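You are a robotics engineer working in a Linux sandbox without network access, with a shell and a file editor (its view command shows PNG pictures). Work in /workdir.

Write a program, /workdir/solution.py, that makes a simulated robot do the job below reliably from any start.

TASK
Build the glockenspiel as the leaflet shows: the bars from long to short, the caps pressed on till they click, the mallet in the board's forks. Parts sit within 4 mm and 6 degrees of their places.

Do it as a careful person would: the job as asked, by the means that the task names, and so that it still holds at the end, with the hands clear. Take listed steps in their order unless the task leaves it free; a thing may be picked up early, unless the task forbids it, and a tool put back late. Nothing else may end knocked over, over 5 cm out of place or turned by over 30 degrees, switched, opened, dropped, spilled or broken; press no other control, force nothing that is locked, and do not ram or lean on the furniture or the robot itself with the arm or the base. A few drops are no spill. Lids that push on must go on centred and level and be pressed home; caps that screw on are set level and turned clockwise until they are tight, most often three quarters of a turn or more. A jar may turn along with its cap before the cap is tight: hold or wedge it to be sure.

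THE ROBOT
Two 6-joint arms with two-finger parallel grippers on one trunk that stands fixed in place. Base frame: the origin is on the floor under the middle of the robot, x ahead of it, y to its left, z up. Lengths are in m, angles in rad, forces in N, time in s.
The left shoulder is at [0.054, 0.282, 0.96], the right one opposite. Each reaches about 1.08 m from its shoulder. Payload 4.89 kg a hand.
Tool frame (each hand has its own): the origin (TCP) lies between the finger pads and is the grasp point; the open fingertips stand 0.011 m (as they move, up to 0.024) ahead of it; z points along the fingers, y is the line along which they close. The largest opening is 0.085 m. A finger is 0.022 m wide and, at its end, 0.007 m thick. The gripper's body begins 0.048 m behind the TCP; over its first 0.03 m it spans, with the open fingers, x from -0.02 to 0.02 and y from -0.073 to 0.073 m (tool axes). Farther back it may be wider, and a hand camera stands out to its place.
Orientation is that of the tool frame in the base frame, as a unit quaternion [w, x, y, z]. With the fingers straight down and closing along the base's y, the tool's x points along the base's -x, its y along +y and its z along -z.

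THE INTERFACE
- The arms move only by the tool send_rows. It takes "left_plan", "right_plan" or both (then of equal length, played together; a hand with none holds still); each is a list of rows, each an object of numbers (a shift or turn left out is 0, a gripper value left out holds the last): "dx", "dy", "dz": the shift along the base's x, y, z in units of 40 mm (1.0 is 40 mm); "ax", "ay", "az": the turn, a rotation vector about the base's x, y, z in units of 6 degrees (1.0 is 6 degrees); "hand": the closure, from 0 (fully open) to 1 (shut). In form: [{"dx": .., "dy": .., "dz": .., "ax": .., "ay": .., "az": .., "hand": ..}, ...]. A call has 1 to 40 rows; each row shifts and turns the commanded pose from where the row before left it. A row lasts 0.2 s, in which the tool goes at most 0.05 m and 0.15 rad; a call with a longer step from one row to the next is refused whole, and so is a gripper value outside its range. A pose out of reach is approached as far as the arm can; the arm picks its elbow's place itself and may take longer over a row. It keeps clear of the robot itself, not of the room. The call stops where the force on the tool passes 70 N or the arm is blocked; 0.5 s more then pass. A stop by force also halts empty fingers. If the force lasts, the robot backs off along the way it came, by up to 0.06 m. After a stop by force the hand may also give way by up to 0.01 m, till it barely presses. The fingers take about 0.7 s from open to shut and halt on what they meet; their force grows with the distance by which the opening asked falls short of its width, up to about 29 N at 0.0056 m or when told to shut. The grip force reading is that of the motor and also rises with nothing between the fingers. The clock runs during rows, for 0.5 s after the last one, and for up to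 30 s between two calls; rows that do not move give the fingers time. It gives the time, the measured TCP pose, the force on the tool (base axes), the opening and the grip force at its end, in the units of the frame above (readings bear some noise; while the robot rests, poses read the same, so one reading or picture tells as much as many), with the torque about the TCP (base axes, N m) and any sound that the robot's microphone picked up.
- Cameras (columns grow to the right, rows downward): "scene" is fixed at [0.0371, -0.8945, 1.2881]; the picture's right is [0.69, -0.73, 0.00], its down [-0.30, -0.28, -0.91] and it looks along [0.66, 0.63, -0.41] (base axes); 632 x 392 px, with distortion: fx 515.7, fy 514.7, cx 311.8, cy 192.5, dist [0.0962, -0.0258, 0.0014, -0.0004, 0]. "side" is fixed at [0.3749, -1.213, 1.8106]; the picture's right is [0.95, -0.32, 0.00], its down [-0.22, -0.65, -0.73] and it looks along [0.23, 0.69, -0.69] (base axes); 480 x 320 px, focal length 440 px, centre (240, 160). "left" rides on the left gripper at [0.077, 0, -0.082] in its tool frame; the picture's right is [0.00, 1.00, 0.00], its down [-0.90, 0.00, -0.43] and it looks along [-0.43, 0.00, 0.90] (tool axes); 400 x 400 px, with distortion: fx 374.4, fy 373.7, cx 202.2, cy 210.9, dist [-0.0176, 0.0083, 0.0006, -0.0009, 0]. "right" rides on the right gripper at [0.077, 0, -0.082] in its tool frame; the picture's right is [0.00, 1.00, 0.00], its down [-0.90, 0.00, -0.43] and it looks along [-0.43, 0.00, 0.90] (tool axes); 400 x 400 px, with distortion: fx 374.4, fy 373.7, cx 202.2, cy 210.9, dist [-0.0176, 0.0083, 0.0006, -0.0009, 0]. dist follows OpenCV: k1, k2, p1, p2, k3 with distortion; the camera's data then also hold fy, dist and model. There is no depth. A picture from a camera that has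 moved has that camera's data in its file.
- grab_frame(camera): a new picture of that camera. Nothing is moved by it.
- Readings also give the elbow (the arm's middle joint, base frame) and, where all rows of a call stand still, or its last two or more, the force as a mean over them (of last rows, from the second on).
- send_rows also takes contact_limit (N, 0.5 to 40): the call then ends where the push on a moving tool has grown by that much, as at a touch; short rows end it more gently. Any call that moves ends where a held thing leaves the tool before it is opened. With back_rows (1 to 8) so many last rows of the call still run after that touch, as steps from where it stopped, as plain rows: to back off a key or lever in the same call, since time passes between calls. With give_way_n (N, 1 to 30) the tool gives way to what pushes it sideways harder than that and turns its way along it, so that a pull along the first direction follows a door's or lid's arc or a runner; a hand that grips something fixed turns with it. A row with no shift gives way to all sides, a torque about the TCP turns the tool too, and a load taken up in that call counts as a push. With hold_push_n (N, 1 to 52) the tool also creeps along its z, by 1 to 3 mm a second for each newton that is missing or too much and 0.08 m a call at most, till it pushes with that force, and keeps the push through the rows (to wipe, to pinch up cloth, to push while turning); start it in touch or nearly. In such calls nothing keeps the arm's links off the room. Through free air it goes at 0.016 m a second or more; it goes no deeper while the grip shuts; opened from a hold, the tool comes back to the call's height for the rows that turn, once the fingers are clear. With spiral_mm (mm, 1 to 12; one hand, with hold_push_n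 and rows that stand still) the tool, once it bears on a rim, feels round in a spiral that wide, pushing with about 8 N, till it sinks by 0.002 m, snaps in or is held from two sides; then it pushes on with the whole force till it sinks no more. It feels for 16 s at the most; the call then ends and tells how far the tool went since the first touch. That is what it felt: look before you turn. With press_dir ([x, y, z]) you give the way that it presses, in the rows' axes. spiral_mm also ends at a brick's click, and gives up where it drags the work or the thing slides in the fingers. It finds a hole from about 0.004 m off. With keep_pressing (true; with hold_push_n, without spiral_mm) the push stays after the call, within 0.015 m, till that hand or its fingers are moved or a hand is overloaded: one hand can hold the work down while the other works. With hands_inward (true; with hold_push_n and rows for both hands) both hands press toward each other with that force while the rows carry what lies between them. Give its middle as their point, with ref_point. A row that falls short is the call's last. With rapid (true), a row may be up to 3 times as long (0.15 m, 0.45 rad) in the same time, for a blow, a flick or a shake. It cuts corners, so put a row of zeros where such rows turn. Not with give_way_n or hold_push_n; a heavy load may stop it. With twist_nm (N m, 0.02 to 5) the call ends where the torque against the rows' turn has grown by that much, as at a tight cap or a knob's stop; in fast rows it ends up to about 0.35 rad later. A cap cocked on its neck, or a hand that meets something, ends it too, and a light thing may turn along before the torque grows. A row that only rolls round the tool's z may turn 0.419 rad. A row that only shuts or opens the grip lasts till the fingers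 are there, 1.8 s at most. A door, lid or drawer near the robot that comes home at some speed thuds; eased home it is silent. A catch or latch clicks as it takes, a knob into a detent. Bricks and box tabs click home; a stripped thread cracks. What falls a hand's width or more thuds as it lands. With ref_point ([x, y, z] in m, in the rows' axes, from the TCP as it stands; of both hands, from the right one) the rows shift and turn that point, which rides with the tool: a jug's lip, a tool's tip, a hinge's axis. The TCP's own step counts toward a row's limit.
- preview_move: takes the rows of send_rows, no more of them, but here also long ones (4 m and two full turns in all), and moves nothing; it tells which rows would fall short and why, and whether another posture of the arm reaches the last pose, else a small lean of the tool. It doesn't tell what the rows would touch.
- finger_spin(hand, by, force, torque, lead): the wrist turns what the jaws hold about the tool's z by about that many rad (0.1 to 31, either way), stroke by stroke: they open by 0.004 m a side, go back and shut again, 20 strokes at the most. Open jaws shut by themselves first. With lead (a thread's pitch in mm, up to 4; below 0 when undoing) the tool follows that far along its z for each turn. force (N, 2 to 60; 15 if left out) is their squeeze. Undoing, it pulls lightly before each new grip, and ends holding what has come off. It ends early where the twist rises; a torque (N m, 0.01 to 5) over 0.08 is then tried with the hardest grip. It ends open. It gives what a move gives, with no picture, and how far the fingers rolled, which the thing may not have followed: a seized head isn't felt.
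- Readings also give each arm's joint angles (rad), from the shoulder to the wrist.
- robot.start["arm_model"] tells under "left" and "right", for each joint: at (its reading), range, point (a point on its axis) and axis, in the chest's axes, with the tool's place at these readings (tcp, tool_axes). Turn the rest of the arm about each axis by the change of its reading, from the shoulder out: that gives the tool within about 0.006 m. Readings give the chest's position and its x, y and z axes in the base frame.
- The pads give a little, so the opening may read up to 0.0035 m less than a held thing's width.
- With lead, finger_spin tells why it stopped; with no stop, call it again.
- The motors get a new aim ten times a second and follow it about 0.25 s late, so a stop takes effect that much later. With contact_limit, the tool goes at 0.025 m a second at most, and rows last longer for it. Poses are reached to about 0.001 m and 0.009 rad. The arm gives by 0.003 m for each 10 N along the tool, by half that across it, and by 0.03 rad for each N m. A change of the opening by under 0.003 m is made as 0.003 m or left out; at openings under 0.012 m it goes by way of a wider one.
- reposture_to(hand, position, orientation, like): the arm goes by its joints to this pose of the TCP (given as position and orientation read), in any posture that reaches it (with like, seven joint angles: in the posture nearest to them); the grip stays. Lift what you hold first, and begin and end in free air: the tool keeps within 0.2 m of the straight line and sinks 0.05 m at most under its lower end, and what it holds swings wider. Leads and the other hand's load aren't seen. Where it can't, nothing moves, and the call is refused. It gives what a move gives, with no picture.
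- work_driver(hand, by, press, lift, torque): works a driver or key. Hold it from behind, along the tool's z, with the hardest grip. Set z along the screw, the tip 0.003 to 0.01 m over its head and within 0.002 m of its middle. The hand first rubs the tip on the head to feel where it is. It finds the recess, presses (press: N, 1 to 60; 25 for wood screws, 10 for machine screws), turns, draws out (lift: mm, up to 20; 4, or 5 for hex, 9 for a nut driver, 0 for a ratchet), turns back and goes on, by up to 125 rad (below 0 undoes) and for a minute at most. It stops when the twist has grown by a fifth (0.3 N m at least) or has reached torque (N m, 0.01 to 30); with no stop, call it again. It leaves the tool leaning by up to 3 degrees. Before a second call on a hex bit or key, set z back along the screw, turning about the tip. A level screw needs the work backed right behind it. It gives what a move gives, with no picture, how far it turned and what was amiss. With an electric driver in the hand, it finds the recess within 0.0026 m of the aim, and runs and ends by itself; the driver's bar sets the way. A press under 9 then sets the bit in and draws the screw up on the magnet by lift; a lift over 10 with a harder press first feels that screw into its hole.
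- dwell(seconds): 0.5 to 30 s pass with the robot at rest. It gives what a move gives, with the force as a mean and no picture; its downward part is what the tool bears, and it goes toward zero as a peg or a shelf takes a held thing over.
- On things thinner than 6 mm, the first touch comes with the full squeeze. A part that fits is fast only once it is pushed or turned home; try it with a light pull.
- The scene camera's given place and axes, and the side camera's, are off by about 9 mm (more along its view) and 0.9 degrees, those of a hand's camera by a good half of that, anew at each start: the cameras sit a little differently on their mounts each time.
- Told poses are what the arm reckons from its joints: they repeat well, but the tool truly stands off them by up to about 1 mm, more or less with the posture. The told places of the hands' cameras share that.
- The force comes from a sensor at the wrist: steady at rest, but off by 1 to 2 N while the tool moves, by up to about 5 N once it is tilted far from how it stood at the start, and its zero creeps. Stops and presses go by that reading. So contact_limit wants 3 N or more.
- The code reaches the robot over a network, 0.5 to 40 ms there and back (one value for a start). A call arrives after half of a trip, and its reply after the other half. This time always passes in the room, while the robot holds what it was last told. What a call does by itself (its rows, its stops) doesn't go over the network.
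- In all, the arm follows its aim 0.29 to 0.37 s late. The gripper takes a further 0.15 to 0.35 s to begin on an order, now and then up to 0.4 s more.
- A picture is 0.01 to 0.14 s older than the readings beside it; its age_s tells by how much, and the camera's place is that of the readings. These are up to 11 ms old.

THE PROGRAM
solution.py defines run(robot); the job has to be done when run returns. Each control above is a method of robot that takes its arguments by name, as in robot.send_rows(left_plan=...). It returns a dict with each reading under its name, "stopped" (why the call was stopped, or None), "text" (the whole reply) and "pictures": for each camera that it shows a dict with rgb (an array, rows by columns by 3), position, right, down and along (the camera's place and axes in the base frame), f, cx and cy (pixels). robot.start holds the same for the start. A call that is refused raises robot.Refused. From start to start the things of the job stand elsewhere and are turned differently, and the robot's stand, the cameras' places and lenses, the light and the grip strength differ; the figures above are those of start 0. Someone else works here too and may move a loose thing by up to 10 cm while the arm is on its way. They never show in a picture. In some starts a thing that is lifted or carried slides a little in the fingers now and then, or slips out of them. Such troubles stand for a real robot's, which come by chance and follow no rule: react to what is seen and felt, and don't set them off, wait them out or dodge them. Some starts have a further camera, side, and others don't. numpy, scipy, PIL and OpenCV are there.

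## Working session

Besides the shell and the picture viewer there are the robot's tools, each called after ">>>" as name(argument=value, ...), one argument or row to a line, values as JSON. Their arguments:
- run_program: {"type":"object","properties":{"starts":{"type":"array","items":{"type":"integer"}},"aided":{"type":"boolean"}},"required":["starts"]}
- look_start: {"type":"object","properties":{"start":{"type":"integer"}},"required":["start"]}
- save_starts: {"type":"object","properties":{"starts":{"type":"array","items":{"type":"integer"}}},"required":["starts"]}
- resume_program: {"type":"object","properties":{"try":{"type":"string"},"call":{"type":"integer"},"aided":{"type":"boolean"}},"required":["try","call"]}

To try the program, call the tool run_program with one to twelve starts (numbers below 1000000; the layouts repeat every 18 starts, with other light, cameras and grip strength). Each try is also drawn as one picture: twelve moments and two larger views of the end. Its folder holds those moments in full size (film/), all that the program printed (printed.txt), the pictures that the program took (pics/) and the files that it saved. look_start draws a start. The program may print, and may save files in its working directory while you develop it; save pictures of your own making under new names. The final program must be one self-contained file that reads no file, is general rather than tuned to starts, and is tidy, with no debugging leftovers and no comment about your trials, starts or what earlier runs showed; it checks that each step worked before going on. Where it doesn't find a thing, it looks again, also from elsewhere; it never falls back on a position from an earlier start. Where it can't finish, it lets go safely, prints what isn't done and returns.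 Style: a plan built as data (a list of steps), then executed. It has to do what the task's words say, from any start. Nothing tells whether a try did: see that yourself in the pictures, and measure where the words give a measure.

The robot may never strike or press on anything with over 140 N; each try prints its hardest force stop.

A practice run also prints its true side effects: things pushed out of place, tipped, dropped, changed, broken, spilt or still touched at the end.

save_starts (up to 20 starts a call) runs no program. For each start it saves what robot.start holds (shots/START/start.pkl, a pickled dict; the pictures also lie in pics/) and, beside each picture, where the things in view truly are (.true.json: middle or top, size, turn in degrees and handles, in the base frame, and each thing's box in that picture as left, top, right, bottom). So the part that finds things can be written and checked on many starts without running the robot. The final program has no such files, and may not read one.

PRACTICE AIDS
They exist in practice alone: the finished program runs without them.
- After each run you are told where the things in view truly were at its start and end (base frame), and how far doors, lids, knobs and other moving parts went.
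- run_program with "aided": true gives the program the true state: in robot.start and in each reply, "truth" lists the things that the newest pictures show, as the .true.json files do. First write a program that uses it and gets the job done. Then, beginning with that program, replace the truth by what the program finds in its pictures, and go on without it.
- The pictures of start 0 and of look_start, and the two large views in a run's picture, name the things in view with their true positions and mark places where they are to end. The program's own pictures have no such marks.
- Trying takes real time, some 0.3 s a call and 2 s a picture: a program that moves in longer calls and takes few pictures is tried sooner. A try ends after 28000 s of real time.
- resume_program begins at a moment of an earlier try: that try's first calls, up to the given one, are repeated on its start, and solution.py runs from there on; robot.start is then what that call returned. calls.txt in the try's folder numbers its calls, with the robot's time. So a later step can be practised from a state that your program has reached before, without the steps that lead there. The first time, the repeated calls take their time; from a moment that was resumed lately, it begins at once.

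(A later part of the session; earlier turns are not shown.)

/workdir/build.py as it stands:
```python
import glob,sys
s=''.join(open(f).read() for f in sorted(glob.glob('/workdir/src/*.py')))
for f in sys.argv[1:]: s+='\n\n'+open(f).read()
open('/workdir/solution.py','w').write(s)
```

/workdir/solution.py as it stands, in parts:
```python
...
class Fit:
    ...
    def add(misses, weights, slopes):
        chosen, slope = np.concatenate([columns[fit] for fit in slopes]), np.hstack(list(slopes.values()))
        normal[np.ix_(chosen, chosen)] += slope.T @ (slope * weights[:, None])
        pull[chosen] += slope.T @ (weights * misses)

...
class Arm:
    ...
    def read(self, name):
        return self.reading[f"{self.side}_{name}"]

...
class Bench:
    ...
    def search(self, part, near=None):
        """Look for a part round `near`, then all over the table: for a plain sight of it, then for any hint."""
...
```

View /workdir/v/a.png

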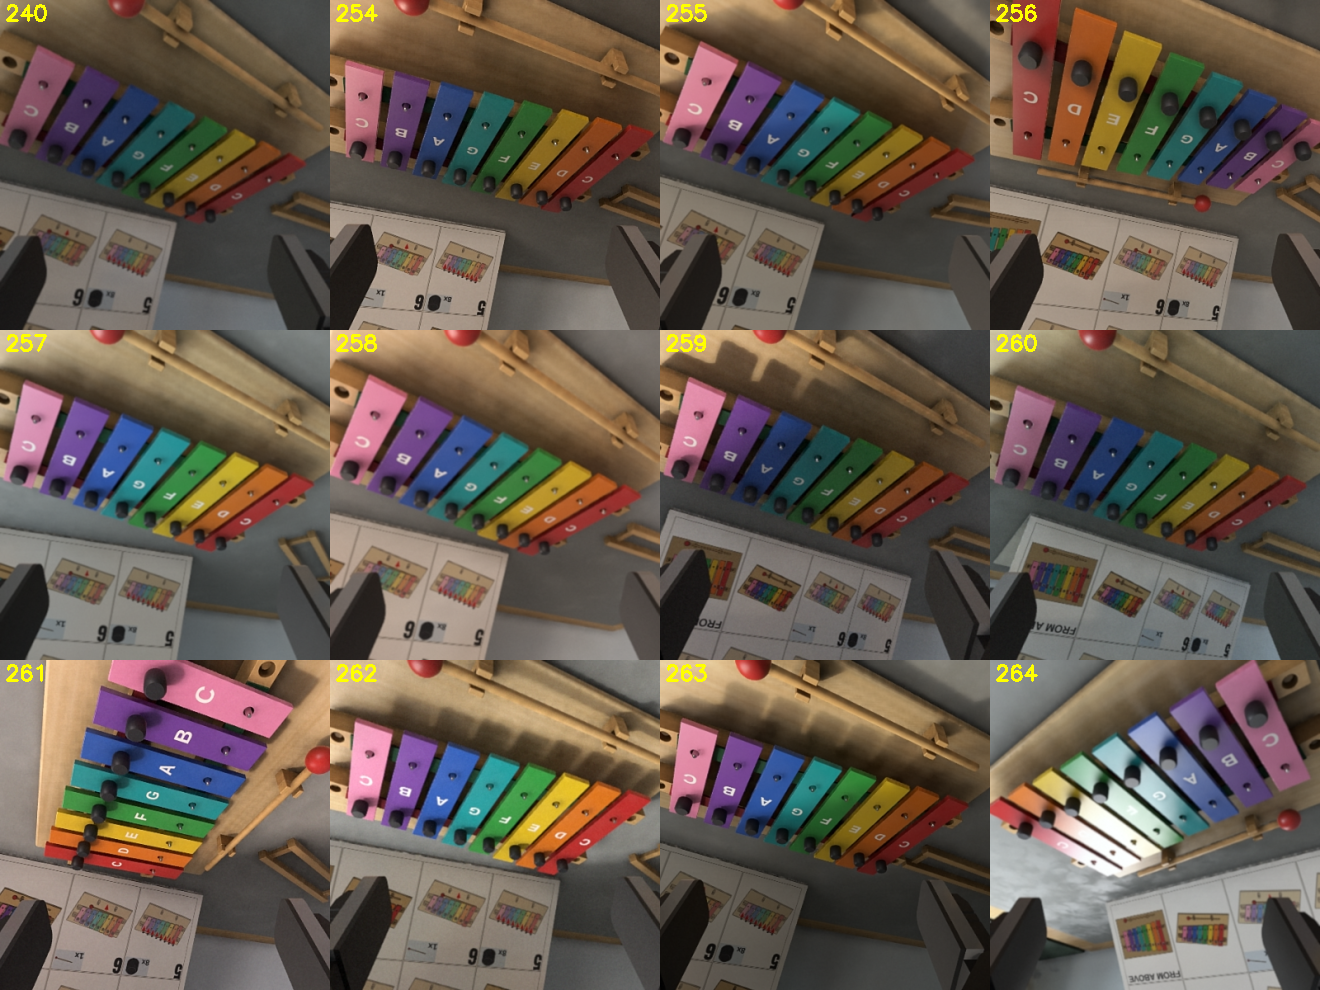

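```bash
cd /workdir && ls runs/064_start240 | head; grep -n "STEP fit the mallet" runs/064_start240/log.txt; awk '/STEP fit the mallet/,0' runs/064_start240/log.txt | cut -c1-190 | head -150
```

```text
calls.txt
film
film.png
fits.pkl
log.txt
pics
printed.txt
rec.pkl
solution.py
states.pkl
1805:STEP fit the mallet after #610
STEP fit the mallet after #610
plan mallet (600.1 59.7 741.6|y-91.9 t0.0) right lean 5 cant -0 x 33 open 23 turns 0 0 0.1s
   #611 travel r n11  t1036 [599.5  26.  807.8] F [0.0, -0.1, 0.4] w22.9   
  fit confirm mallet [612] (600.1 60.1 741.6|y-91.9 t0.0) d (-0.43 -0.04 -0.01|-0.00 0.00 -0.03) sup 1.00 n35
   #613 grab r n1  t1036 [598.9  26.7 790.4] F [-0.1, 0.1, 0.2] w22.9   
   #614 grab r n1 {'contact_limit': 5.0} t1038 [598.8  26.8 760.2] F [0.3, -0.7, 0.4] w22.9   
   #615 grab r n1  t1039 [598.8  26.8 760.2] F [0.1, -0.8, 0.4] w6.7   
   #616 grab r n2  t1040 [598.7  26.8 772.4] F [0.2, -0.1, -0.5] w6.7   
  fit see_held mallet [617] (599.6 59.9 753.8|y-91.5 t0.2) d (0.14 -0.11 0.03|0.00 -0.11 -0.10) sup 1.00 n35
  fit see_held mallet [617] (599.6 59.9 753.8|y-91.5 t0.2) d (0.14 -0.11 0.03|0.00 -0.11 -0.10) sup 1.00 n35
   #618 travel r n2  t1042 [598.8  26.5 811.3] F [0.4, -0.4, -0.9] w6.7   
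   #619 travel r n15  t1045 [739.2  -4.1 897.8] F [-0.4, -0.6, -0.1] w6.7   
  fit see_held mallet [620] (740.6 28.6 879.6|y-92.4 t1.0) d (0.71 0.03 -0.11|0.00 0.36 0.03) sup 0.09 n3
  fit see_held mallet [620] (740.8 32.9 880.0|y-92.5 t0.5) d (-3.59 -0.02 0.33|-0.00 -1.13 -0.02) sup 0.03 n1
  track 19 [620] (792.1 57.9 721.0|y-92.5 t0.2) d (0.24 0.18 0.85|-0.18 -0.02 0.01) sup 0.90
  track 19 [620] (791.9 57.8 720.8|y-92.4 t0.1) d (0.32 0.06 0.62|-0.07 -0.00 0.07) sup 0.93
   #621 travel r n11  t1048 [695.   29.1 812. ] F [0.5, -0.2, 0.4] w6.7   
   #622 settle r n2  t1049 [696.1  28.4 787. ] F [0.6, -0.6, 0.7] w6.7   
   #623 settle r n4  t1051 [695.1  28.9 786.7] F [0.1, -1.3, 0.0] w6.7   
   #624 settle r n4  t1052 [695.7  28.6 787.5] F [0.6, -0.8, 0.1] w6.7   
  fit see_held mallet [625] (696.8 61.2 769.7|y-92.8 t2.1) d (0.60 -0.34 0.61|-0.00 -2.18 -0.30) sup 0.14 n5
  fit see_held mallet [625] (696.8 61.2 769.7|y-92.8 t2.1) d (0.60 -0.34 0.61|-0.00 -2.18 -0.30) sup 0.14 n5
  track 19 [620, 625] (791.8 57.8 721.2|y-92.5 t0.2) d (-0.02 -0.12 1.02|-0.15 -0.06 -0.12) sup 0.85
  track 19 [620, 625] (791.7 57.8 720.8|y-92.5 t0.0) d (0.01 -0.21 0.68|-0.04 -0.02 -0.09) sup 0.92
   #626 lower r n1 {'contact_limit': 5.0} t1055 [696.1  28.9 770.3] F [0.6, -0.6, -0.3] w6.7 the force on the tool changed   
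  fit see_held mallet [627] (697.5 61.4 751.8|y-92.5 t0.3) d (0.72 0.01 -0.08|0.00 0.27 0.00) sup 0.06 n2
  fit see_held mallet [627] (697.5 61.4 751.8|y-92.5 t0.3) d (0.72 0.01 -0.08|0.00 0.27 0.00) sup 0.06 n2
   #628 travel r n3  t1056 [695.2  28.9 812.5] F [0.1, -0.8, 0.0] w6.7   
   #629 travel r n11  t1059 [738.3  -4.6 898.5] F [0.1, -0.7, -0.6] w6.7   
  fit see_held mallet [630] (739.7 29.7 880.1|y-92.6 t0.1) d (-1.07 -0.14 0.01|-0.00 -0.01 -0.12) sup 0.17 n6
  fit see_held mallet [630] (739.9 32.5 880.4|y-92.5 t1.3) d (-3.91 0.03 0.40|-0.00 -1.33 0.03) sup 0.11 n4
  track 19 [630] (792.2 57.7 721.1|y-92.5 t0.2) d (0.08 0.49 0.92|-0.18 -0.06 0.03) sup 0.88
  track 19 [630] (792.1 57.6 720.8|y-92.4 t0.1) d (0.17 0.36 0.71|-0.07 -0.01 0.09) sup 0.93
   #631 travel r n11  t1062 [696.8  28.3 812.4] F [0.6, -0.5, 0.3] w6.7   
   #632 settle r n2  t1063 [696.1  28.5 787.5] F [0.5, -0.2, 0.0] w6.7   
   #633 settle r n4  t1065 [695.7  28.9 787. ] F [0.0, -0.4, 0.6] w6.7   
   #634 settle r n4  t1066 [695.8  28.9 787.4] F [0.6, -0.5, -0.3] w6.7   
  fit see_held mallet [635] (696.8 61.5 769.1|y-92.6 t2.3) d (0.40 -0.34 0.50|0.00 -1.81 -0.30) sup 0.11 n4
  fit see_held mallet [635] (696.8 61.5 769.1|y-92.6 t2.3) d (0.40 -0.34 0.50|0.00 -1.81 -0.30) sup 0.11 n4
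  track 19 [630, 635] (792.0 57.7 721.3|y-92.5 t0.2) d (-0.08 -0.09 1.16|-0.20 -0.11 -0.14) sup 0.84
  track 19 [630, 635] (791.9 57.6 720.9|y-92.5 t0.1) d (-0.01 -0.20 0.81|-0.05 -0.04 -0.09) sup 0.91
   #636 lower r n1 {'contact_limit': 5.0} t1068 [695.4  28.6 767.7] F [-0.5, -0.6, 3.1] w6.7   
  fit see_held mallet [637] (696.8 62.1 748.6|y-92.2 t0.1) d (-0.52 0.07 -0.19|0.00 0.69 0.07) sup 0.11 n4
  fit see_held mallet [637] (696.8 62.1 748.6|y-92.2 t0.1) d (-0.52 0.07 -0.19|0.00 0.69 0.07) sup 0.11 n4
   #638 release r n1  t1070 [695.6  28.5 766.1] F [-0.3, -0.3, 0.9] w14.8   
   #639 release r n4  t1071 [695.4  28.3 816.2] F [0.2, -0.6, -0.2] w14.8   
  track 20 [640] (791.5 58.6 720.8|y-92.4 t0.0) d (-0.90 -0.42 0.66|-0.03 0.03 0.10) sup 0.73
  seated mallet [640] (0.00 -0.00 -0.00|0.00 -0.00 0.00) sup 0.11 n4
  track 20 [640] (791.5 59.1 720.1|y-92.4 t0.0) d (-1.46 -0.42 -0.02|-0.01 -0.02 0.07) sup 0.83
  seated mallet [640] (-0.67 0.21 -0.45|0.00 0.73 0.33) sup 0.11 n4
   #641 travel r n5  t1073 [684.1   8.1 919.4] F [0.3, -0.5, 0.4] w85.1   
   #643 travel r n7  t1076 [608.3  -5.5 890.9] F [0.9, -0.2, 1.0] w85.1   
   #645 travel r n9  t1078 [643.7  74.9 919.5] F [0.1, -0.9, -0.3] w85.1   
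  track 20 [640, 642, 644, 646] (791.8 58.1 720.9|y-92.6 t0.2) d (1.03 0.29 0.77|0.10 -0.19 -0.16) sup 0.80
  seated mallet [640, 642, 644, 646] (-0.00 -0.00 0.00|0.00 -0.00 0.00) sup 0.18 n27
  track 20 [640, 642, 644, 646] (791.8 57.8 720.7|y-92.5 t0.2) d (1.31 0.28 0.55|0.06 -0.15 -0.11) sup 0.87
  seated mallet [640, 642, 644, 646] (-0.52 0.02 0.08|-0.01 -0.10 0.02) sup 0.17 n26
TROUBLE #646 the mallet doesn't sit right
  track 20 [647] (792.0 58.4 721.0|y-92.5 t0.3) d (-0.56 0.18 0.85|0.13 -0.25 0.01) sup 0.86
  seated mallet [647] (0.00 0.00 0.00|0.00 -0.00 0.00) sup 0.14 n5
  track 20 [647] (792.0 57.9 720.9|y-92.4 t0.1) d (-0.09 0.21 0.75|0.13 -0.07 0.16) sup 0.89
  seated mallet [647] (1.09 -0.08 0.46|0.00 -0.74 -0.12) sup 0.40 n14
   #648 travel r n15  t1084 [684.5   9.2 919.6] F [-0.1, 0.3, -0.5] w85.1   
   #650 travel r n7  t1086 [608.1  -4.7 890.5] F [0.7, 0.0, 0.8] w85.1   
   #652 travel r n9  t1089 [643.   74.8 918.3] F [-0.2, 0.2, 0.2] w85.1   
  track 20 [647, 649, 651, 653] (792.2 58.1 720.7|y-92.6 t0.3) d (-0.24 0.20 0.58|0.24 -0.21 -0.18) sup 0.84
  seated mallet [647, 649, 651, 653] (0.00 -0.00 0.00|-0.00 -0.00 0.00) sup 0.17 n24
  track 20 [647, 649, 651, 653] (792.2 57.8 720.5|y-92.5 t0.2) d (0.12 0.21 0.38|0.19 -0.11 -0.08) sup 0.89
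  seated mallet [647, 649, 651, 653] (0.22 -0.20 0.20|-0.00 -0.31 -0.31) sup 0.24 n35
   #654 travel r n17  t1094 [ 438.6 -452.9 1129.8] F [-0.5, -0.6, 0.1] w85.1   
   #655 travel l n13  t1098 [ 663.8   76.8 1001.9] F [0.6, 0.0, -0.3] w85.1   
   #657 travel l n5  t1101 [ 751.7  118.8 1033.2] F [0.7, 0.6, 0.0] w85.1   
   #659 travel l n7  t1103 [ 802.5  296.7 1032.3] F [1.1, -0.1, 0.3] w85.1   
   #661 travel l n7  t1105 [ 808.9  467.1 1032.7] F [0.2, -0.4, 0.1] w85.1   
   #663 travel l n7  t1107 [ 636.4  458.4 1038.6] F [0.4, 0.0, -1.0] w85.1   
   #665 travel l n7  t1110 [ 651.4  256.4 1037.9] F [0.8, 0.2, -0.3] w85.1   
   #667 travel l n11  t1112 [ 435.4  478.  1129.4] F [2.1, -1.1, 0.2] w85.1   
   #668 travel r n15  t1116 [ 666.5   20.3 1000.6] F [-0.8, -1.0, -1.0] w85.1   
   #670 travel r n5  t1118 [ 760.5   -7.9 1032.3] F [0.0, -0.9, -0.1] w85.1   
   #672 travel r n7  t1120 [ 837.  -176.6 1031.7] F [0.1, -0.7, -0.2] w85.1   
   #674 travel r n7  t1122 [ 867.6 -344.5 1032. ] F [0.3, 0.3, 0.2] w85.1   
   #676 travel r n7  t1124 [ 696.1 -361.7 1037.5] F [0.5, -0.8, 0.5] w85.1   
   #678 travel r n7  t1126 [ 682.3 -159.2 1036.7] F [-0.5, -0.4, -0.1] w85.1   
  track 19 [671, 669, 673, 679] (792.1 57.9 720.9|y-92.5 t0.1) d (-0.11 -0.08 0.81|-0.12 -0.07 -0.02) sup 0.90
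  track 19 [671, 669, 673, 679] (792.0 57.8 720.6|y-92.4 t0.1) d (-0.04 -0.18 0.45|-0.00 -0.05 0.03) sup 0.91
  track 19 [671, 669, 673, 679] (792.1 57.9 720.9|y-92.5 t0.1) d (-0.11 -0.08 0.81|-0.12 -0.07 -0.47) sup 0.90
  track 19 [671, 669, 673, 679] (792.0 57.8 720.6|y-92.4 t0.1) d (-0.04 -0.18 0.45|-0.00 -0.05 -0.42) sup 0.91
  track 19 [671, 669, 673, 679] (506.1 28.0 719.9|y-92.6 t0.0) d (6.71 -5.01 -0.28|-0.00 -0.04 7.35) sup 0.18
  track 19 [671, 669, 673, 679] (506.0 26.6 720.0|y-92.5 t0.0) d (8.07 -4.84 -0.10|0.01 -0.00 7.46) sup 0.29
  fit candidates mallet [669, 679, 671] (600.6 -59.4 741.6|y-0.2 t0.0) d (-1.35 -0.22 -0.05|-0.00 0.01 -0.19) sup 0.98 n103
  fit candidates mallet [658, 660, 656] (800.4 165.9 741.6|y0.1 t0.0) d (-2.63 0.10 -0.00|-0.00 0.00 0.08) sup 0.85 n23
  fit candidates mallet [658, 660, 656] (799.2 166.4 742.6|y0.1 t0.0) d (-1.21 0.50 0.93|0.00 -0.00 0.00) sup 1.00 n19
  fit candidates mallet [658, 656, 660] (656.9 174.2 741.6|y-0.6 t0.0) d (0.89 -0.64 0.01|0.00 -0.00 -0.57) sup 0.66 n17
  fit candidates mallet [658, 656, 660] (657.4 174.9 744.8|y-0.6 t0.0) d (0.47 0.70 3.20|0.00 -0.00 0.00) sup 1.00 n23
  fit candidates mallet [658, 660, 656] (763.4 171.3 741.6|y-0.2 t0.0) d (-0.28 -0.27 -0.00|-0.00 0.00 -0.00) sup 0.75 n3
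  fit candidates mallet [658, 660, 656] (712.7 171.3 741.6|y-0.4 t0.0) d (-0.35 -0.46 0.00|-0.00 -0.00 -0.41) sup 0.89 n8
  fit candidates mallet [658, 660, 656] (712.0 172.1 743.5|y-0.4 t0.0) d (-0.64 0.73 1.82|0.00 -0.00 0.00) sup 1.00 n11
  fit candidates mallet [656] (374.7 -41.9 741.6|y-0.6 t0.0) d (-2.28 -0.65 0.01|-0.00 -0.00 -0.58) sup 0.68 n10
  fit candidates mallet [656] (374.7 -41.1 741.4|y-0.6 t0.0) d (-0.03 0.78 -0.26|0.00 0.00 0.00) sup 0.67 n10
   #680 travel r n13  t1137 [678.5 -33.1 980.1] F [0.1, -0.3, 0.4] w85.1   
   #682 travel r n9  t1139 [572.7 -56.4 936. ] F [1.3, -0.8, 1.0] w85.1   
   #684 travel r n9  t1142 [631.2  48.  980. ] F [-0.2, -0.1, -0.2] w85.1   
  track 19 [681, 683, 685] (792.6 58.1 720.7|y-92.5 t0.2) d (-0.34 0.58 0.53|0.20 -0.06 -0.08) sup 0.88
  track 19 [681, 683, 685] (792.5 58.0 720.5|y-92.4 t0.2) d (-0.23 0.51 0.31|0.18 -0.04 -0.02) sup 0.92
  fit candidates mallet [683, 681, 685] (600.9 -59.8 741.5|y0.3 t0.0) d (-0.22 0.27 -0.12|0.00 0.02 0.25) sup 0.92 n96
  fit candidates mallet [685, 681, 683] (818.5 184.2 738.5|y-0.5 t0.0) d (-2.05 0.39 -3.16|-0.00 0.00 0.00) sup 0.78 n13
  fit candidates mallet [685, 681, 683] (797.4 175.2 741.6|y-0.2 t0.0) d (-0.18 -0.21 0.00|0.00 -0.00 -0.19) sup 1.00 n5
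  fit candidates mallet [685, 681, 683] (797.6 174.5 742.4|y-0.2 t0.0) d (0.17 -0.65 0.74|0.00 -0.00 -0.00) sup 1.00 n5
  fit candidates mallet [685, 681, 683] (750.7 176.6 741.6|y-0.2 t0.0) d (-1.93 -0.24 -0.00|0.00 0.00 -0.21) sup 1.00 n13
  fit candidates mallet [685, 681, 683] (750.2 176.1 742.2|y-0.2 t0.0) d (-0.48 -0.60 0.52|0.00 -0.00 -0.00) sup 1.00 n11
  fit candidates mallet [685, 681, 683] (720.3 177.1 741.6|y0.2 t0.0) d (0.74 0.19 0.00|0.00 -0.00 0.17) sup 0.83 n5
  fit candidates mallet [685, 681, 683] (721.3 176.5 742.3|y0.2 t0.0) d (0.95 -0.62 0.64|0.00 -0.00 -0.00) sup 0.91 n10
plan mallet NONE (696.4 31.0 750.2|y-92.9 t5.5)
plan mallet NONE (696.4 31.0 750.2|y-92.9 t5.5)
turning mallet (696.4 31.0 750.2|y-92.9 t5.5) [-0.  -0.1  1. ] right pick (696.9 40.2 769.2|y-92.9 t174.5) drop (753.1 -225.6 750.6|y-175.8 t180.0) (753.1 -225.6 750.6|y-175.8 t180.0) -> (74
   #686 travel r n15  t1157 [697.3  39.9 806.9] F [0.2, 0.0, 0.2] w23.7   
  fit confirm mallet [687] (696.4 31.0 750.2|y-92.9 t5.5) d (0.00 0.00 0.00|-0.00 0.00 0.00) sup 0.00 n0
  fit confirm mallet [687] (696.4 31.0 750.2|y-92.9 t5.5) d (0.00 0.00 0.00|-0.00 0.00 0.00) sup 0.00 n0
   #688 grab r n1  t1158 [697.3  39.8 798.9] F [-0.1, -1.4, 0.0] w23.7   
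   #689 grab r n1 {'contact_limit': 5.0} t1160 [697.   40.2 769.2] F [0.4, 0.0, 1.0] w23.7   
   #690 grab r n1  t1161 [696.8  40.1 769.1] F [-0.6, -0.1, 0.7] w6.7   
   #691 grab r n2  t1162 [696.9  40.7 781.3] F [0.4, -0.6, -0.7] w6.7   
   #692 turn_over r n4  t1163 [696.6  40.3 841. ] F [1.1, 0.4, -0.4] w6.7   
   #693 travel r n40  t1172 [ 754.1 -225.2  787.4] F [0.4, 0.0, 0.1] w6.7   
   #694 travel r n1  t1173 [ 753.7 -225.4  775.4] F [0.6, -0.5, -0.1] w6.7   
   #695 set_down r n1 {'contact_limit': 5.0} t1174 [ 753.3 -225.4  750.7] F [0.2, -0.1, 1.1] w6.7   
   #696 release r n1  t1176 [ 753.3 -225.4  750.7] F [0.5, -0.1, 0.7] w14.8   
   #697 release r n4  t1177 [ 753.1 -225.8  800.2] F [-0.1, -0.1, -0.5] w14.8   
   #698 travel r n1  t1178 [ 753.1 -225.5  807.2] F [0.3, -0.5, -1.3] w14.8   
   #699 travel r n5  t1180 [ 738.6 -226.5  960.8] F [-0.3, -0.4, -1.1] w85.1   
  fit candidates mallet [700] (563.2 -233.5 741.6|y-0.2 t0.0) d (-0.28 -0.28 -0.01|-0.00 0.00 -0.25) sup 0.94 n33
  fit candidates mallet [700] (562.3 -233.4 731.1|y-0.2 t0.0) d (0.31 -0.23 -0.01|-0.00 0.00 -0.20) sup 1.00 n35
   #701 travel r n7  t1182 [ 706.7 -282.2  961.8] F [0.9, -0.2, 0.4] w85.1   
   #703 travel r n9  t1184 [ 598.  -268.3  920. ] F [1.5, -1.0, 0.8] w85.1   
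   #705 travel r n9  t1187 [ 689.8 -189.5  961.6] F [0.8, 0.3, 0.2] w85.1   
  fit candidates mallet [704, 702, 706] (562.6 -234.4 731.2|y0.4 t0.0) d (1.66 0.99 -10.33|-0.00 0.01 0.00) sup 0.99 n104
plan mallet (744.4 -227.5 728.0|y-176.1 t2.0) right lean 5 cant -0 x 33 open 23 turns 0 0 0.1s
   #707 travel r n7  t1190 [ 711.9 -230.   806.6] F [0.4, -0.7, 0.4] w23.7   
  fit confirm mallet [708] (744.2 -227.2 728.0|y-176.3 t2.0) d (0.18 -0.30 -0.05|-0.00 0.01 -0.27) sup 1.00 n35
   #709 grab r n1  t1191 [ 711.9 -228.6  778.3] F [0.3, -0.5, 0.5] w23.7   
   #710 grab r n1 {'contact_limit': 5.0} t1193 [ 711.4 -229.4  747.6] F [0.3, -0.4, 1.1] w23.7   
   #711 grab r n1  t1194 [ 711.5 -229.6  747.8] F [0.7, 0.2, 0.3] w6.7   
   #712 grab r n2  t1195 [ 712.  -229.4  759.5] F [0.3, -0.2, 0.1] w6.7   
  fit see_held mallet [713] (744.6 -227.2 739.6|y-176.1 t1.7) d (0.08 0.24 -0.10|0.00 0.36 0.21) sup 1.00 n35
  fit see_held mallet [713] (744.6 -227.2 739.6|y-176.1 t1.6) d (0.08 0.24 -0.10|0.00 0.36 0.21) sup 1.00 n35
   #714 travel r n3  t1196 [ 711.8 -229.3  811. ] F [0.3, -0.9, -0.5] w6.7   
   #715 travel r n39  t1205 [ 7.384e+02 -7.000e-01  8.990e+02] F [0.2, -0.3, -0.1] w6.7   
  fit see_held mallet [716] (739.7 31.2 880.2|y-92.2 t0.2) d (1.40 0.05 0.10|0.00 -0.37 0.04) sup 1.00 n35
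  fit see_held mallet [716] (739.7 31.2 880.2|y-92.2 t0.2) d (1.38 0.04 0.10|0.00 -0.37 0.04) sup 1.00 n35
  track 19 [716] (792.4 57.6 721.0|y-92.5 t0.1) d (0.38 -0.11 0.83|-0.14 -0.03 -0.03) sup 0.87
```

```bash
cd /workdir && ls runs/064_start240/pics | wc -l; cat mont.py | head -30; grep -n "def see_held" -A48 src/h_build.py
```

```text
514
import sys
from PIL import Image
def mont(files,out,cols=3,scale=1.0,rot=0):
    ims=[Image.open(f).convert('RGB').rotate(rot) for f in files]
    ims=[i.resize((int(i.width*scale),int(i.height*scale)),Image.LANCZOS) for i in ims]
    w=max(i.width for i in ims);h=max(i.height for i in ims)
    W=Image.new('RGB',(w*cols,h*((len(ims)+cols-1)//cols)))
    for k,i in enumerate(ims): W.paste(i,((k%cols)*w,(k//cols)*h))
    W.save(out)
if __name__=='__main__':
    mont(sys.argv[5:],sys.argv[1],int(sys.argv[2]),float(sys.argv[3]),int(sys.argv[4]))
123:    def see_held(self):
124-        """Measure how the part lies in the hand; gives the view, less what the part hides."""
125-        grasp, part = self.grasp, self.grasp.part
126-        if not self.holding():
127-            raise Trouble(f"the {part.name} isn't in the hand")
128-        view = grasp.arm.look()
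129-        stayed, slid = (measure(part.outline, grasp.pose, HELD_SLACKS[part.kind], [view], reaches)
130-                        for reaches in (NARROW, (24, *WIDE)))
131-        fit = slid if slid.support > stayed.support + 0.04 and slid.found > stayed.found else stayed
132-        if fit.good(0.7, 7):
133-            grasp.held = inverse(grasp.arm.tool) @ fit.pose
134-        elif part.kind in ("rail", "bar"):  # a cap may not show on a dark ground, nor a ball behind the fingers
135-            raise Trouble(f"the {part.name} doesn't lie in the hand as it should")
136-        return view.behind(part.room(grasp.pose))
137-
138-    # ------------------------------------------------------------ seating it
139-
140-    def seat(self, height=0.0):
141-        """The pose that the held part has when it is this high over its seat."""
142-        grasp = self.grasp
143-        return raised(turned(self.bench.goal(grasp.part), grasp.seat_turn) @ pose(grasp.nudge), height)
144-
145-    def miss(self, height):
146-        """How far the held part's corners are from where they would be this high over its seat: aside, and up."""
147-        ends = corners(self.grasp.part.boxes[0])
148-        off = apply(self.grasp.pose, ends) - apply(self.seat(height), ends)
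149-        return apart(off, 0).max(), np.abs(off[:, 2]).max()
150-
151-    def align(self):
152-        """Bring the held part right over its seat, measuring both in the same pictures."""
153-        bench, grasp, arm = self.bench, self.grasp, self.grasp.arm
154-        first = self.seat(50 * MM) @ inverse(grasp.held)
155-        if grasp.part.kind in FIRST_SIGHTS:
156-            aim = apply(self.seat(), FIRST_SIGHTS[grasp.part.kind])
157-            first = shifted(first, aim - apply(first @ arm.mount, (0, -0.04, 0.24)))
158-        bench.travel(arm, bench.aloft(first, grasp.load), grasp.load)
159-        views = []
160-        for _ in range(4):
161-            views = views[:1] + [self.see_held()]
162-            if not bench.track(views):
163-                raise Trouble("the board isn't where it was")
164-            aside, up = self.miss(POISE)
165-            if aside < 0.9 * MM and up < 3 * MM:
166-                return
167-            target = self.seat(POISE) @ inverse(grasp.held)
168-            if aside > 10 * MM:
169-                bench.travel(arm, raised(target, 25 * MM), grasp.load)
170-            arm.settle(target, apply(grasp.held, corners(grasp.part.boxes[0])))
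171-
```

```bash
cd /workdir && ls runs/064_start240/pics | grep png | tail -60 | tr '\n' ' '; sed -n 60,122p src/h_build.py; sed -n 171,367p src/h_build.py
```

```text
596_right.png 602_right.png 605_right.png 607_right.png 611_right.png 617_right.png 622_right.png 625_right.png 628_right.png 632_right.png 639_right.png 644_right.png 647_right.png 649_right.png 653_right.png 659_right.png 664_right.png 667_right.png 673_right.png 675_right.png 678_right.png 683_right.png 685_right.png 688_right.png 690_right.png 692_right.png 694_right.png 695_right.png 697_right.png 699_right.png 701_right.png 704_left.png 706_left.png 708_left.png 710_left.png 712_left.png 715_left.png 718_right.png 720_right.png 722_right.png 724_right.png 726_right.png 728_right.png 730_right.png 732_right.png 734_right.png 736_right.png 750_right.png 752_right.png 754_right.png 756_right.png 758_right.png 763_right.png 766_right.png 770_right.png 772_right.png 775_right.png 777_right.png 779_right.png 781_right.png             if not (grasp := self.easiest_grasp(part)):
                self.retrieve(part)
            return grasp or self.easiest_grasp(part)
        if part.pose is None or part.handled and not self.bench.look_round(part):
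            self.bench.search(part, self.left_at)
        lies_right = not part.face_down and tilt_of(part.pose) < 25 * DEG
        return lies_right and (self.easiest_grasp(part) or self.homing_grasp(part)) or self.turning_grasp(part)

    def approach(self, grasp):
        arm, part = grasp.arm, grasp.part
        part.pose = turned(part.pose, grasp.pick_turn)
        arm.misses.append(part.pose @ inverse(grasp.held))
        self.bench.travel(arm, self.bench.aloft(arm.misses[-1]), opening=grasp.opening)
        arm.misses.pop()

    def pick(self, part):
        """Take the part in hand, turning it first if it lies wrong."""
        for _ in range(7):
            if not (grasp := self.choose(part)):
                self.draw_out(part)
                continue
            self.approach(grasp)
            view = grasp.arm.look()
            if not self.bench.confirm(part, view):
                continue
            in_doubt = part.kind == "bar" and part.handled and part.flips < 2 and not grasp.path
            if in_doubt and not shows_letter(part.pose, view):
                part.face_down = True
                continue
            self.grab(grasp)
            if not grasp.path:
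                return self.see_held()
            self.turn_over()
        raise Trouble(f"the {part.name} can't be got to lie right")

    def grab(self, grasp):
        """Go down on the part from above, shut the fingers on it, and feel that it comes up alone."""
        arm, part = grasp.arm, grasp.part
        tool = part.pose @ inverse(grasp.held)
        self.bench.forget_stand(part)
        arm.misses.append(tool)
        arm.move(withdrawn(tool, 30 * MM))
        unladen = arm.burden
        if arm.move(tool, contact_limit=TOUCH) and np.linalg.norm((arm.tool - tool)[:3, 3]) > 2.5 * MM:
            raise Trouble(f"the fingers met something on their way to the {part.name}")
        arm.grip(0.0)
        grasp.held = inverse(arm.tool) @ part.pose
        self.grasp, self.taken_from = grasp, part.pose
        part.pose, part.handled, part.face_down = None, True, False
        if not self.holding():
            self.release()
            raise Trouble(f"the fingers didn't shut on the {part.name}")
        arm.move(raised(tool, 12 * MM), pace=0.3)
        if arm.burden - unladen > HEAVIEST or not self.holding():
            arm.move(tool, pace=0.3, contact_limit=TOUCH)
            self.release()
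            raise Trouble(f"the {part.name} didn't come up as it should")
        arm.misses.pop()

    def holding(self):
        grasp = self.grasp
        return (2 * MM if grasp.may_turn else grasp.width - 4.5 * MM) < grasp.arm.opening < grasp.width + 3 * MM


    def lower(self):
        """Lower the held part onto its pegs or pins; tells whether it went on."""
        grasp, arm, drop = self.grasp, self.grasp.arm, DROPS[self.grasp.part.kind]
        arm.move(raised(arm.tool, self.seat(drop)[2, 3] - grasp.pose[2, 3]), contact_limit=TOUCH)
        if grasp.part.kind == "cap":
            if self.miss(0)[1] > 6 * MM:
                arm.send([{}] * 6, hold_push_n=FEEL_PUSH, press_dir=DOWN, spiral_mm=3)
                self.bench.track([self.see_held()])
            aside, up = self.miss(0)
            return arm.snapped or (self.holding() and aside < 4.5 * MM and up < 6 * MM)
        self.see_held()
        aside, up = self.miss(drop)
        return aside < 2.5 * MM + apart(grasp.nudge, 0) and up < 4 * MM

    def release(self):
        """Open the fingers a little and draw them up."""
        arm = self.grasp.arm
        arm.grip(max(self.grasp.width, arm.opening, 8 * MM) + RELEASE_SPARE)
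        self.grasp, self.left_at = None, self.grasp.pose[:3, 3]
        arm.move(withdrawn(arm.tool, 50 * MM), pace=0.4)

    def inspect(self, part, arm):
        """Tells whether the part is seen on its seat: from where the hand is, or else from round about."""
        bench, goal = self.bench, self.bench.goal(part)
        views = [arm.look()]
        for looks in ([], SEAT_LOOKS):
            part.pose, part.fitted = goal, True
            fits = bench.track(views + bench.tour(arm, looks, goal[:3, 3]), doubted=[part])
            if fits and sits_right(part, fits[part]):
                return True
        part.pose, part.fitted = None, False
        return False

    def fit(self, part):
        if part.fitted:
            return
        self.pick(part)
        for arm in self.bench.arms:
            arm.snapped = False
        arm = self.grasp.arm
        for self.grasp.nudge in NUDGES:
            self.align()
            if self.lower():
                break
        else:
            raise Trouble(f"the {part.name} won't go on")
        self.release()
        if not self.inspect(part, arm):
            raise Trouble(f"the {part.name} doesn't sit right")

    def touch(self, place, part):
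        """Set the shut fingertips of one hand down on a place on or by the part; gives that arm."""
        arm, tool = plan_press(place, self.bench.ready_arms(), self.bench.room(without=part))
        self.bench.travel(arm, raised(tool, 15 * MM), opening=0.0)
        arm.move(raised(tool, -5 * MM), contact_limit=TOUCH)
        return arm

    def press(self, cap):
        """Press a cap home. It has to have clicked by then, since it was taken."""
        self.fit(cap)
        arm = self.touch(cap.middle + CAP_MIDDLE, cap)
        arm.send([{}] * 8, hold_push_n=CAP_PUSH, press_dir=DOWN)
        arm.move(raised(arm.tool, 40 * MM), pace=0.5)
        if not any(arm.snapped for arm in self.bench.arms):
            raise Trouble(f"the {cap.name} didn't click")

    def review(self):
        """Look over the whole instrument; the rails, now covered, are judged by the bars on them."""
        bench, centre = self.bench, self.bench.board.pose[:3, 3] + BARS_TOP * MM * UP
        shown = [part for part in bench.parts if part.kind != "rail"]
        views = bench.tour(bench.nearer_arm(centre), SEAT_LOOKS, centre)
        fits = bench.track(views, doubted=shown)
        amiss = [part.name for part in shown if not (fits and sits_right(part, fits[part]))]
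        if amiss:
            raise Trouble("not seen in place: " + ", ".join(amiss))

    # ------------------------------------------------------------ after a mishap

    def retrieve(self, cap):
        """Find a cap, and work on it till it stands on its hole where it can be taken."""
        bench = self.bench
        for _ in range(7):
            if cap.pose is None or not bench.examine(cap):
                bench.search(cap, self.left_at)
            if bench.stands_upright(cap) and plan_grasp(cap, bench.goal(cap), bench.arms, bench.room(without=cap)):
                return
            if grasp := self.turning_grasp(cap):
                self.approach(grasp)
                self.grab(grasp)
                self.turn_over()
            else:
                self.draw_out(cap)
        raise Trouble("a fallen cap couldn't be stood up")

    def turn_over(self):
        """Lay the held part down along its grasp's path. Only a cap is taken to stay where it is put."""
        grasp, arm = self.grasp, self.grasp.arm
        touch, *sweep = grasp.path
        arm.move(raised(arm.tool, touch[2, 3] - arm.table + 30 * MM), pace=0.4)
        self.set_down(touch, *sweep)
        grasp.part.flips += bool(sweep)
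        if grasp.part.kind != "cap":
            grasp.part.pose = None

    def draw_out(self, part):
        """Wipe or push a part that the fingers can't get round out into the open."""
        place, shift = way_out(part, self.bench.room(without=part))
        arm = self.touch(place, part)
        self.bench.forget_stand(part)
        self.left_at, part.pose, part.handled = part.middle + shift, None, True
        height, limit = (-2 * MM, 4 * TOUCH) if part.kind == "cap" else (2 * MM, TOUCH)
        arm.move(raised(arm.tool, height), shifted(arm.tool, shift + height * UP), contact_limit=limit)
        arm.move(raised(arm.tool, 40 * MM), pace=0.4)

    def regroup(self, part=None):
        """Find everything anew, and see to the caps that don't stand where they stood.

        A part that left the hand near its seat is looked for there first.
        """
        bench = self.bench
        if part and part.handled and apart(self.left_at, bench.goal(part)[:3, 3]) < 80 * MM:
            self.inspect(part, bench.nearer_arm(self.left_at))
        bench.take_stock()
        for cap in bench.loose_caps:
            if part in bench.caps and not bench.stands_upright(cap):
                try:
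                    self.retrieve(cap)
                except Trouble as trouble:
                    print(f"Leaving a cap for later: {trouble}.")
                    self.put_back()

    def set_down(self, tool, *sweep):
        arm = self.grasp.arm
        self.bench.travel(arm, raised(tool, 25 * MM), self.grasp.load)
        arm.move(tool, contact_limit=TOUCH)
        if sweep:
            arm.move(*sweep, pace=0.25, contact_limit=5 * TOUCH)
        self.grasp.part.pose = self.grasp.pose
        self.release()

    def put_back(self):
        """Set down what the hand still holds where it was taken from."""
        if self.grasp and self.grasp.arm.opening > 2 * MM:
            self.set_down(raised(self.taken_from @ inverse(self.grasp.held), -2 * MM))
        elif self.grasp:
            self.grasp, self.left_at = None, self.grasp.arm.tool[:3, 3]


# ---------------------------------------------------------------- the plan

TRIES = 7


@dataclass
class Step:
    """What is to be done, the action that does and checks it, and what goes before another try."""
    words: str
    action: callable
    subject: tuple = ()
    afresh: callable = None


def make_plan(bench, builder):
    plan = [Step("find the board", bench.find_board)]
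    plan += [Step(f"calibrate the {arm.side} camera", bench.calibrate, (arm,)) for arm in bench.arms]
    plan += [Step("find the leaflet", bench.find_leaflet), Step("find the parts", bench.find_parts)]
    for part in bench.parts:
        plan.append(Step(f"fit the {part.name}", builder.fit, (part,), builder.regroup))
        if part.kind == "cap":
            plan.append(Step(f"press the {part.name} home", builder.press, (part,), builder.regroup))
    return plan + [Step("check the instrument", builder.review, (), builder.regroup)]


def carry_out(step, builder):
    """Tells whether the step worked, at once or at a later try."""
    for attempt in range(TRIES):
        try:
            builder.put_back()
            if attempt and step.afresh:
                step.afresh(*step.subject)
            step.action(*step.subject)
            return True
        except (Trouble, builder.bench.robot.Refused) as trouble:
            print(f"Trying to {step.words}: {trouble}.")
    return False


def run(robot):
    bench = Bench(robot)
    builder = Builder(bench)
    plan = make_plan(bench, builder)
    while plan and carry_out(plan[0], builder):
        plan.pop(0)
    if plan:
        print("Not done:", "; ".join(step.words for step in plan))
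    carry_out(Step("clear the hands", bench.park_all), builder)
```

```bash
cd /workdir && python3 mont.py v/a.png 3 1.0 0 runs/064_start240/pics/{659,664,667,673,675,688}_right.png
```

```text
(no output)
```

View /workdir/v/a.png

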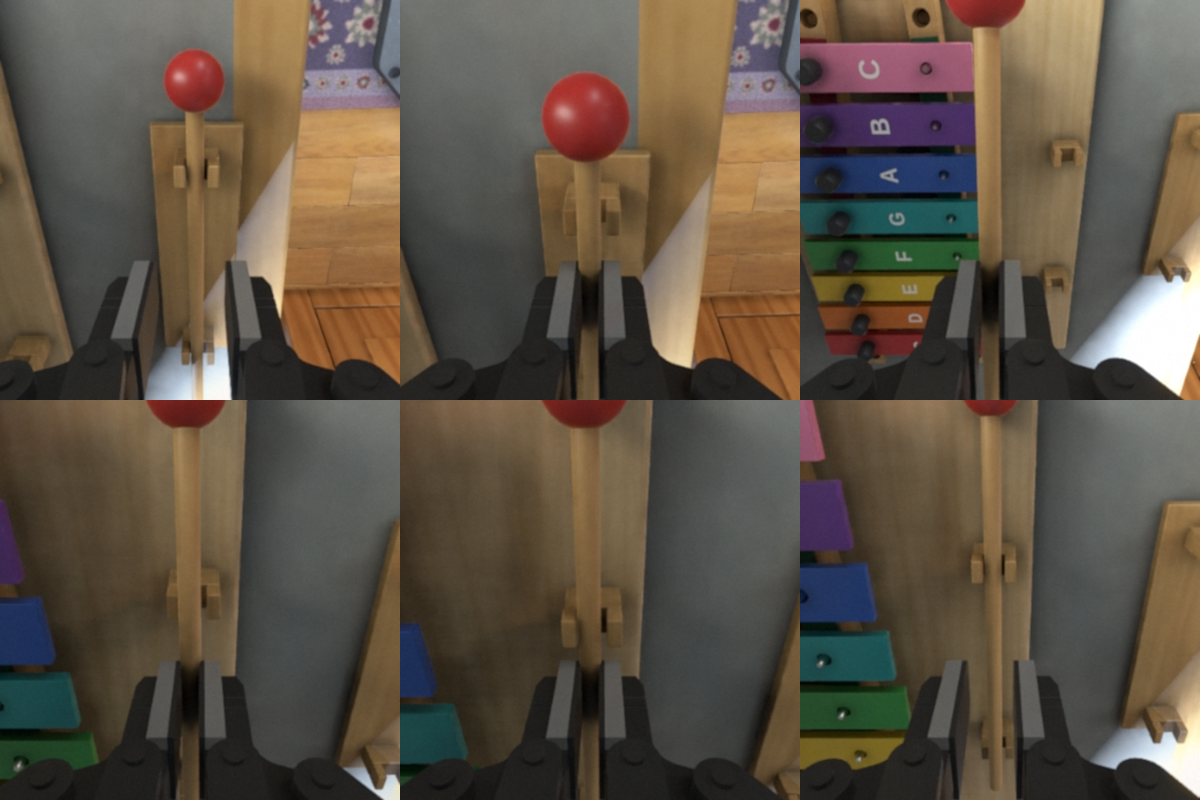

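```bash
cd /workdir && cp -r src src_bak_ctx13a && python3 build.py && awk 'length>120' solution.py | wc -l && python3 - <<'E'
import ast,re,collections,tokenize,io
s=open('solution.py').read(); t=ast.parse(s)
defs=set()
for n in ast.walk(t):
    if isinstance(n,(ast.FunctionDef,ast.ClassDef)): defs.add(n.name)
for n in t.body:
    if isinstance(n,ast.Assign):
        for x in ast.walk(n.targets[0]):
            if isinstance(x,ast.Name): defs.add(x.id)
    if isinstance(n,(ast.Import,ast.ImportFrom)):
        for a in n.names: defs.add(a.asname or a.name)
c=collections.Counter(re.findall(r'\w+',s))
print('once:',[d for d in defs if c[d]<2])
print('words:',[l.strip() for l in s.splitlines() if re.search(r'\b(trial|start \d|layout|debug|TODO|truth|open\(|pickle|earlier run|tuned)\b',l,re.I)])
print('prints:',[l.strip() for l in s.splitlines() if 'print(' in l])
# unused locals/args
for f in ast.walk(t):
    if isinstance(f,ast.FunctionDef):
        st={x.id for x in ast.walk(f) if isinstance(x,ast.Name) and isinstance(x.ctx,ast.Store)}|{a.arg for a in f.args.args}
        ld={x.id for x in ast.walk(f) if isinstance(x,ast.Name) and isinstance(x.ctx,ast.Load)}
        u=[x for x in st-ld if x not in('_','self')]
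        if u: print('unused',f.name,u)
E
sed -n 1,40p solution.py
```

```text
0
once: ['run']
words: []
prints: ['print(f"To be looked for again at its turn: {trouble}.")', 'print(f"Leaving a cap for later: {trouble}.")', 'print(f"Trying to {step.words}: {trouble}.")', 'print("Not done:", "; ".join(step.words for step in plan))']
unused edges ['eye']
"""Build the glockenspiel: rails on the board, bars on the rails, caps on the pins, mallet in the forks.

Parts are found in the hand cameras' pictures by colour and then measured by fitting their known
outlines to the edges seen. Poses are 4 x 4 matrices in the base frame; lengths are in metres.
"""
from copy import copy
from dataclasses import dataclass, field
from functools import cached_property
from itertools import product

import cv2
import numpy as np
from scipy.spatial import ConvexHull
from scipy.spatial.transform import Rotation

MM = 0.001
DEG = np.pi / 180
UP = np.array([0.0, 0.0, 1.0])


# ---------------------------------------------------------------- poses

def pose(place=(0, 0, 0), turn=(0, 0, 0)):
    """The pose with this position and rotation vector."""
    matrix = np.eye(4)
    matrix[:3, :3] = Rotation.from_rotvec(turn).as_matrix()
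    matrix[:3, 3] = place
    return matrix


def level(place, yaw=0.0):
    return pose(place, (0, 0, yaw))


def inverse(matrix):
    return np.linalg.inv(matrix)


def apply(matrix, points):
    return np.asarray(points, float) @ matrix[:3, :3].T + matrix[:3, 3]
```

```bash
cd /workdir && grep -n "#" solution.py | sed 's/^\([0-9]*\):.*# /\1 /' | cut -c1-140 | head -150
```

```text
21 ---------------------------------------------------------------- poses
81 ---------------------------------------------------------------- boxes
82 A box is its three ranges in its own frame. The room that a thing takes is a list of (pose, box) pairs.
121 ---------------------------------------------------------------- outlines
122 An outline gives, for an eye in the part's frame: points on the part's visible edges, the edges'
123 directions, the outward directions, and the cue by which such an edge is told in a picture.
241 from the other side, the felt runs on down into its own shadow
295 ---------------------------------------------------------------- the kit
296 The board's frame has x from the long bars to the short ones and y from the forks to the back.
297 Every other part has x along its length. Origins lie in the undersides; the mallet's is on its axis.
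311 two sightings nearer than this are of one cap
312 a fallen rail, its felt at the origin, facing -y
313 the same, its pins resting on something
414 overexposed, orange looks like wood
443 ---------------------------------------------------------------- the hand
489 ---------------------------------------------------------------- pictures
491 Hue (degrees), its half range, and the saturations over which a pixel comes to count as that colour.
497 overexposure washes these out
498 the board's red, green and blue, next to the table's
586 what is overexposed has no colour cast
612 wood is lighter than the table, so what is overexposed counts too
638 ---------------------------------------------------------------- fitting outlines to pictures
655 the edge stays where a sheen washes the colour out or the ground shares it
769 how far, in pixels, edges are sought in each round of a fit
818 ---------------------------------------------------------------- finding parts
1040 ---------------------------------------------------------------- the arms
1045 only where the search begins: each arm measures the table's height for itself
1075 tool poses at which a part wasn't got
1156 ---------------------------------------------------------------- choosing a grasp
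1162 A bar is let go this far over its seat, since the fingers are as thick as the gap to the next bar.
1164 Points with which the shut fingertips may bear on a cap, from their middle to just beyond their rim.
1277 it may lie on another, which mustn't come along
1279 the camera is best on the ball's side
1321 ---------------------------------------------------------------- turning a part that lies wrong
1322 It is taken at one lean of the tool and laid down at another; the difference turns it. Each pair of leans
1323 has its cost. A shifting only moves it to where the arm gets at it better.
1326 by lean: where on the pads (mm)
1329 how much deeper than needed the pads reach (mm), and the cost
1330 The piece of the table that has to be free for it.
1403 the roll from one side that it may rest on to the next
1480 ---------------------------------------------------------------- the bench: what lies where
1483 so that what may fall doesn't roll or tumble far
1485 how far to either side of the board the room is taken to be free
1486 A look: its aim (ahead of a place, and toward the arm's side), the camera's distance, its yaw and lean in degrees.
1495 yaw and lean
1504 The support and the number of edge points with which a loose part counts as found.
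1507 How a cap may lie: how far it is tipped, and toward where (degrees).
1528 the lines round all that lay on the table at first: beyond them, it may end
1529 places where a cap is known to stand on its hole
1530 places where something only looked like a cap
1531 the arm that is out over the table
1576 ------------------------------------------------------------ getting about
1644 ------------------------------------------------------------ surveys
1728 ------------------------------------------------------------ loose parts
1791 an edge may be down between two bars
1852 its face can't be where a cap lies
1881 ------------------------------------------------------------ the instrument
1936 ---------------------------------------------------------------- building
1942 Shifts to try where a part won't go on: first along it, where the camera tells its place least well.
1944 Where, from its seat, the camera first looks for a part over whose seat little of the instrument shows.
1961 the pose that the last part had when it was taken
1962 the place where it left the hand
1964 ------------------------------------------------------------ taking a part
2067 a cap may not show on a dark ground, nor a ball behind the fingers
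2071 ------------------------------------------------------------ seating it
2181 ------------------------------------------------------------ after a mishap
2253 ---------------------------------------------------------------- the plan
```

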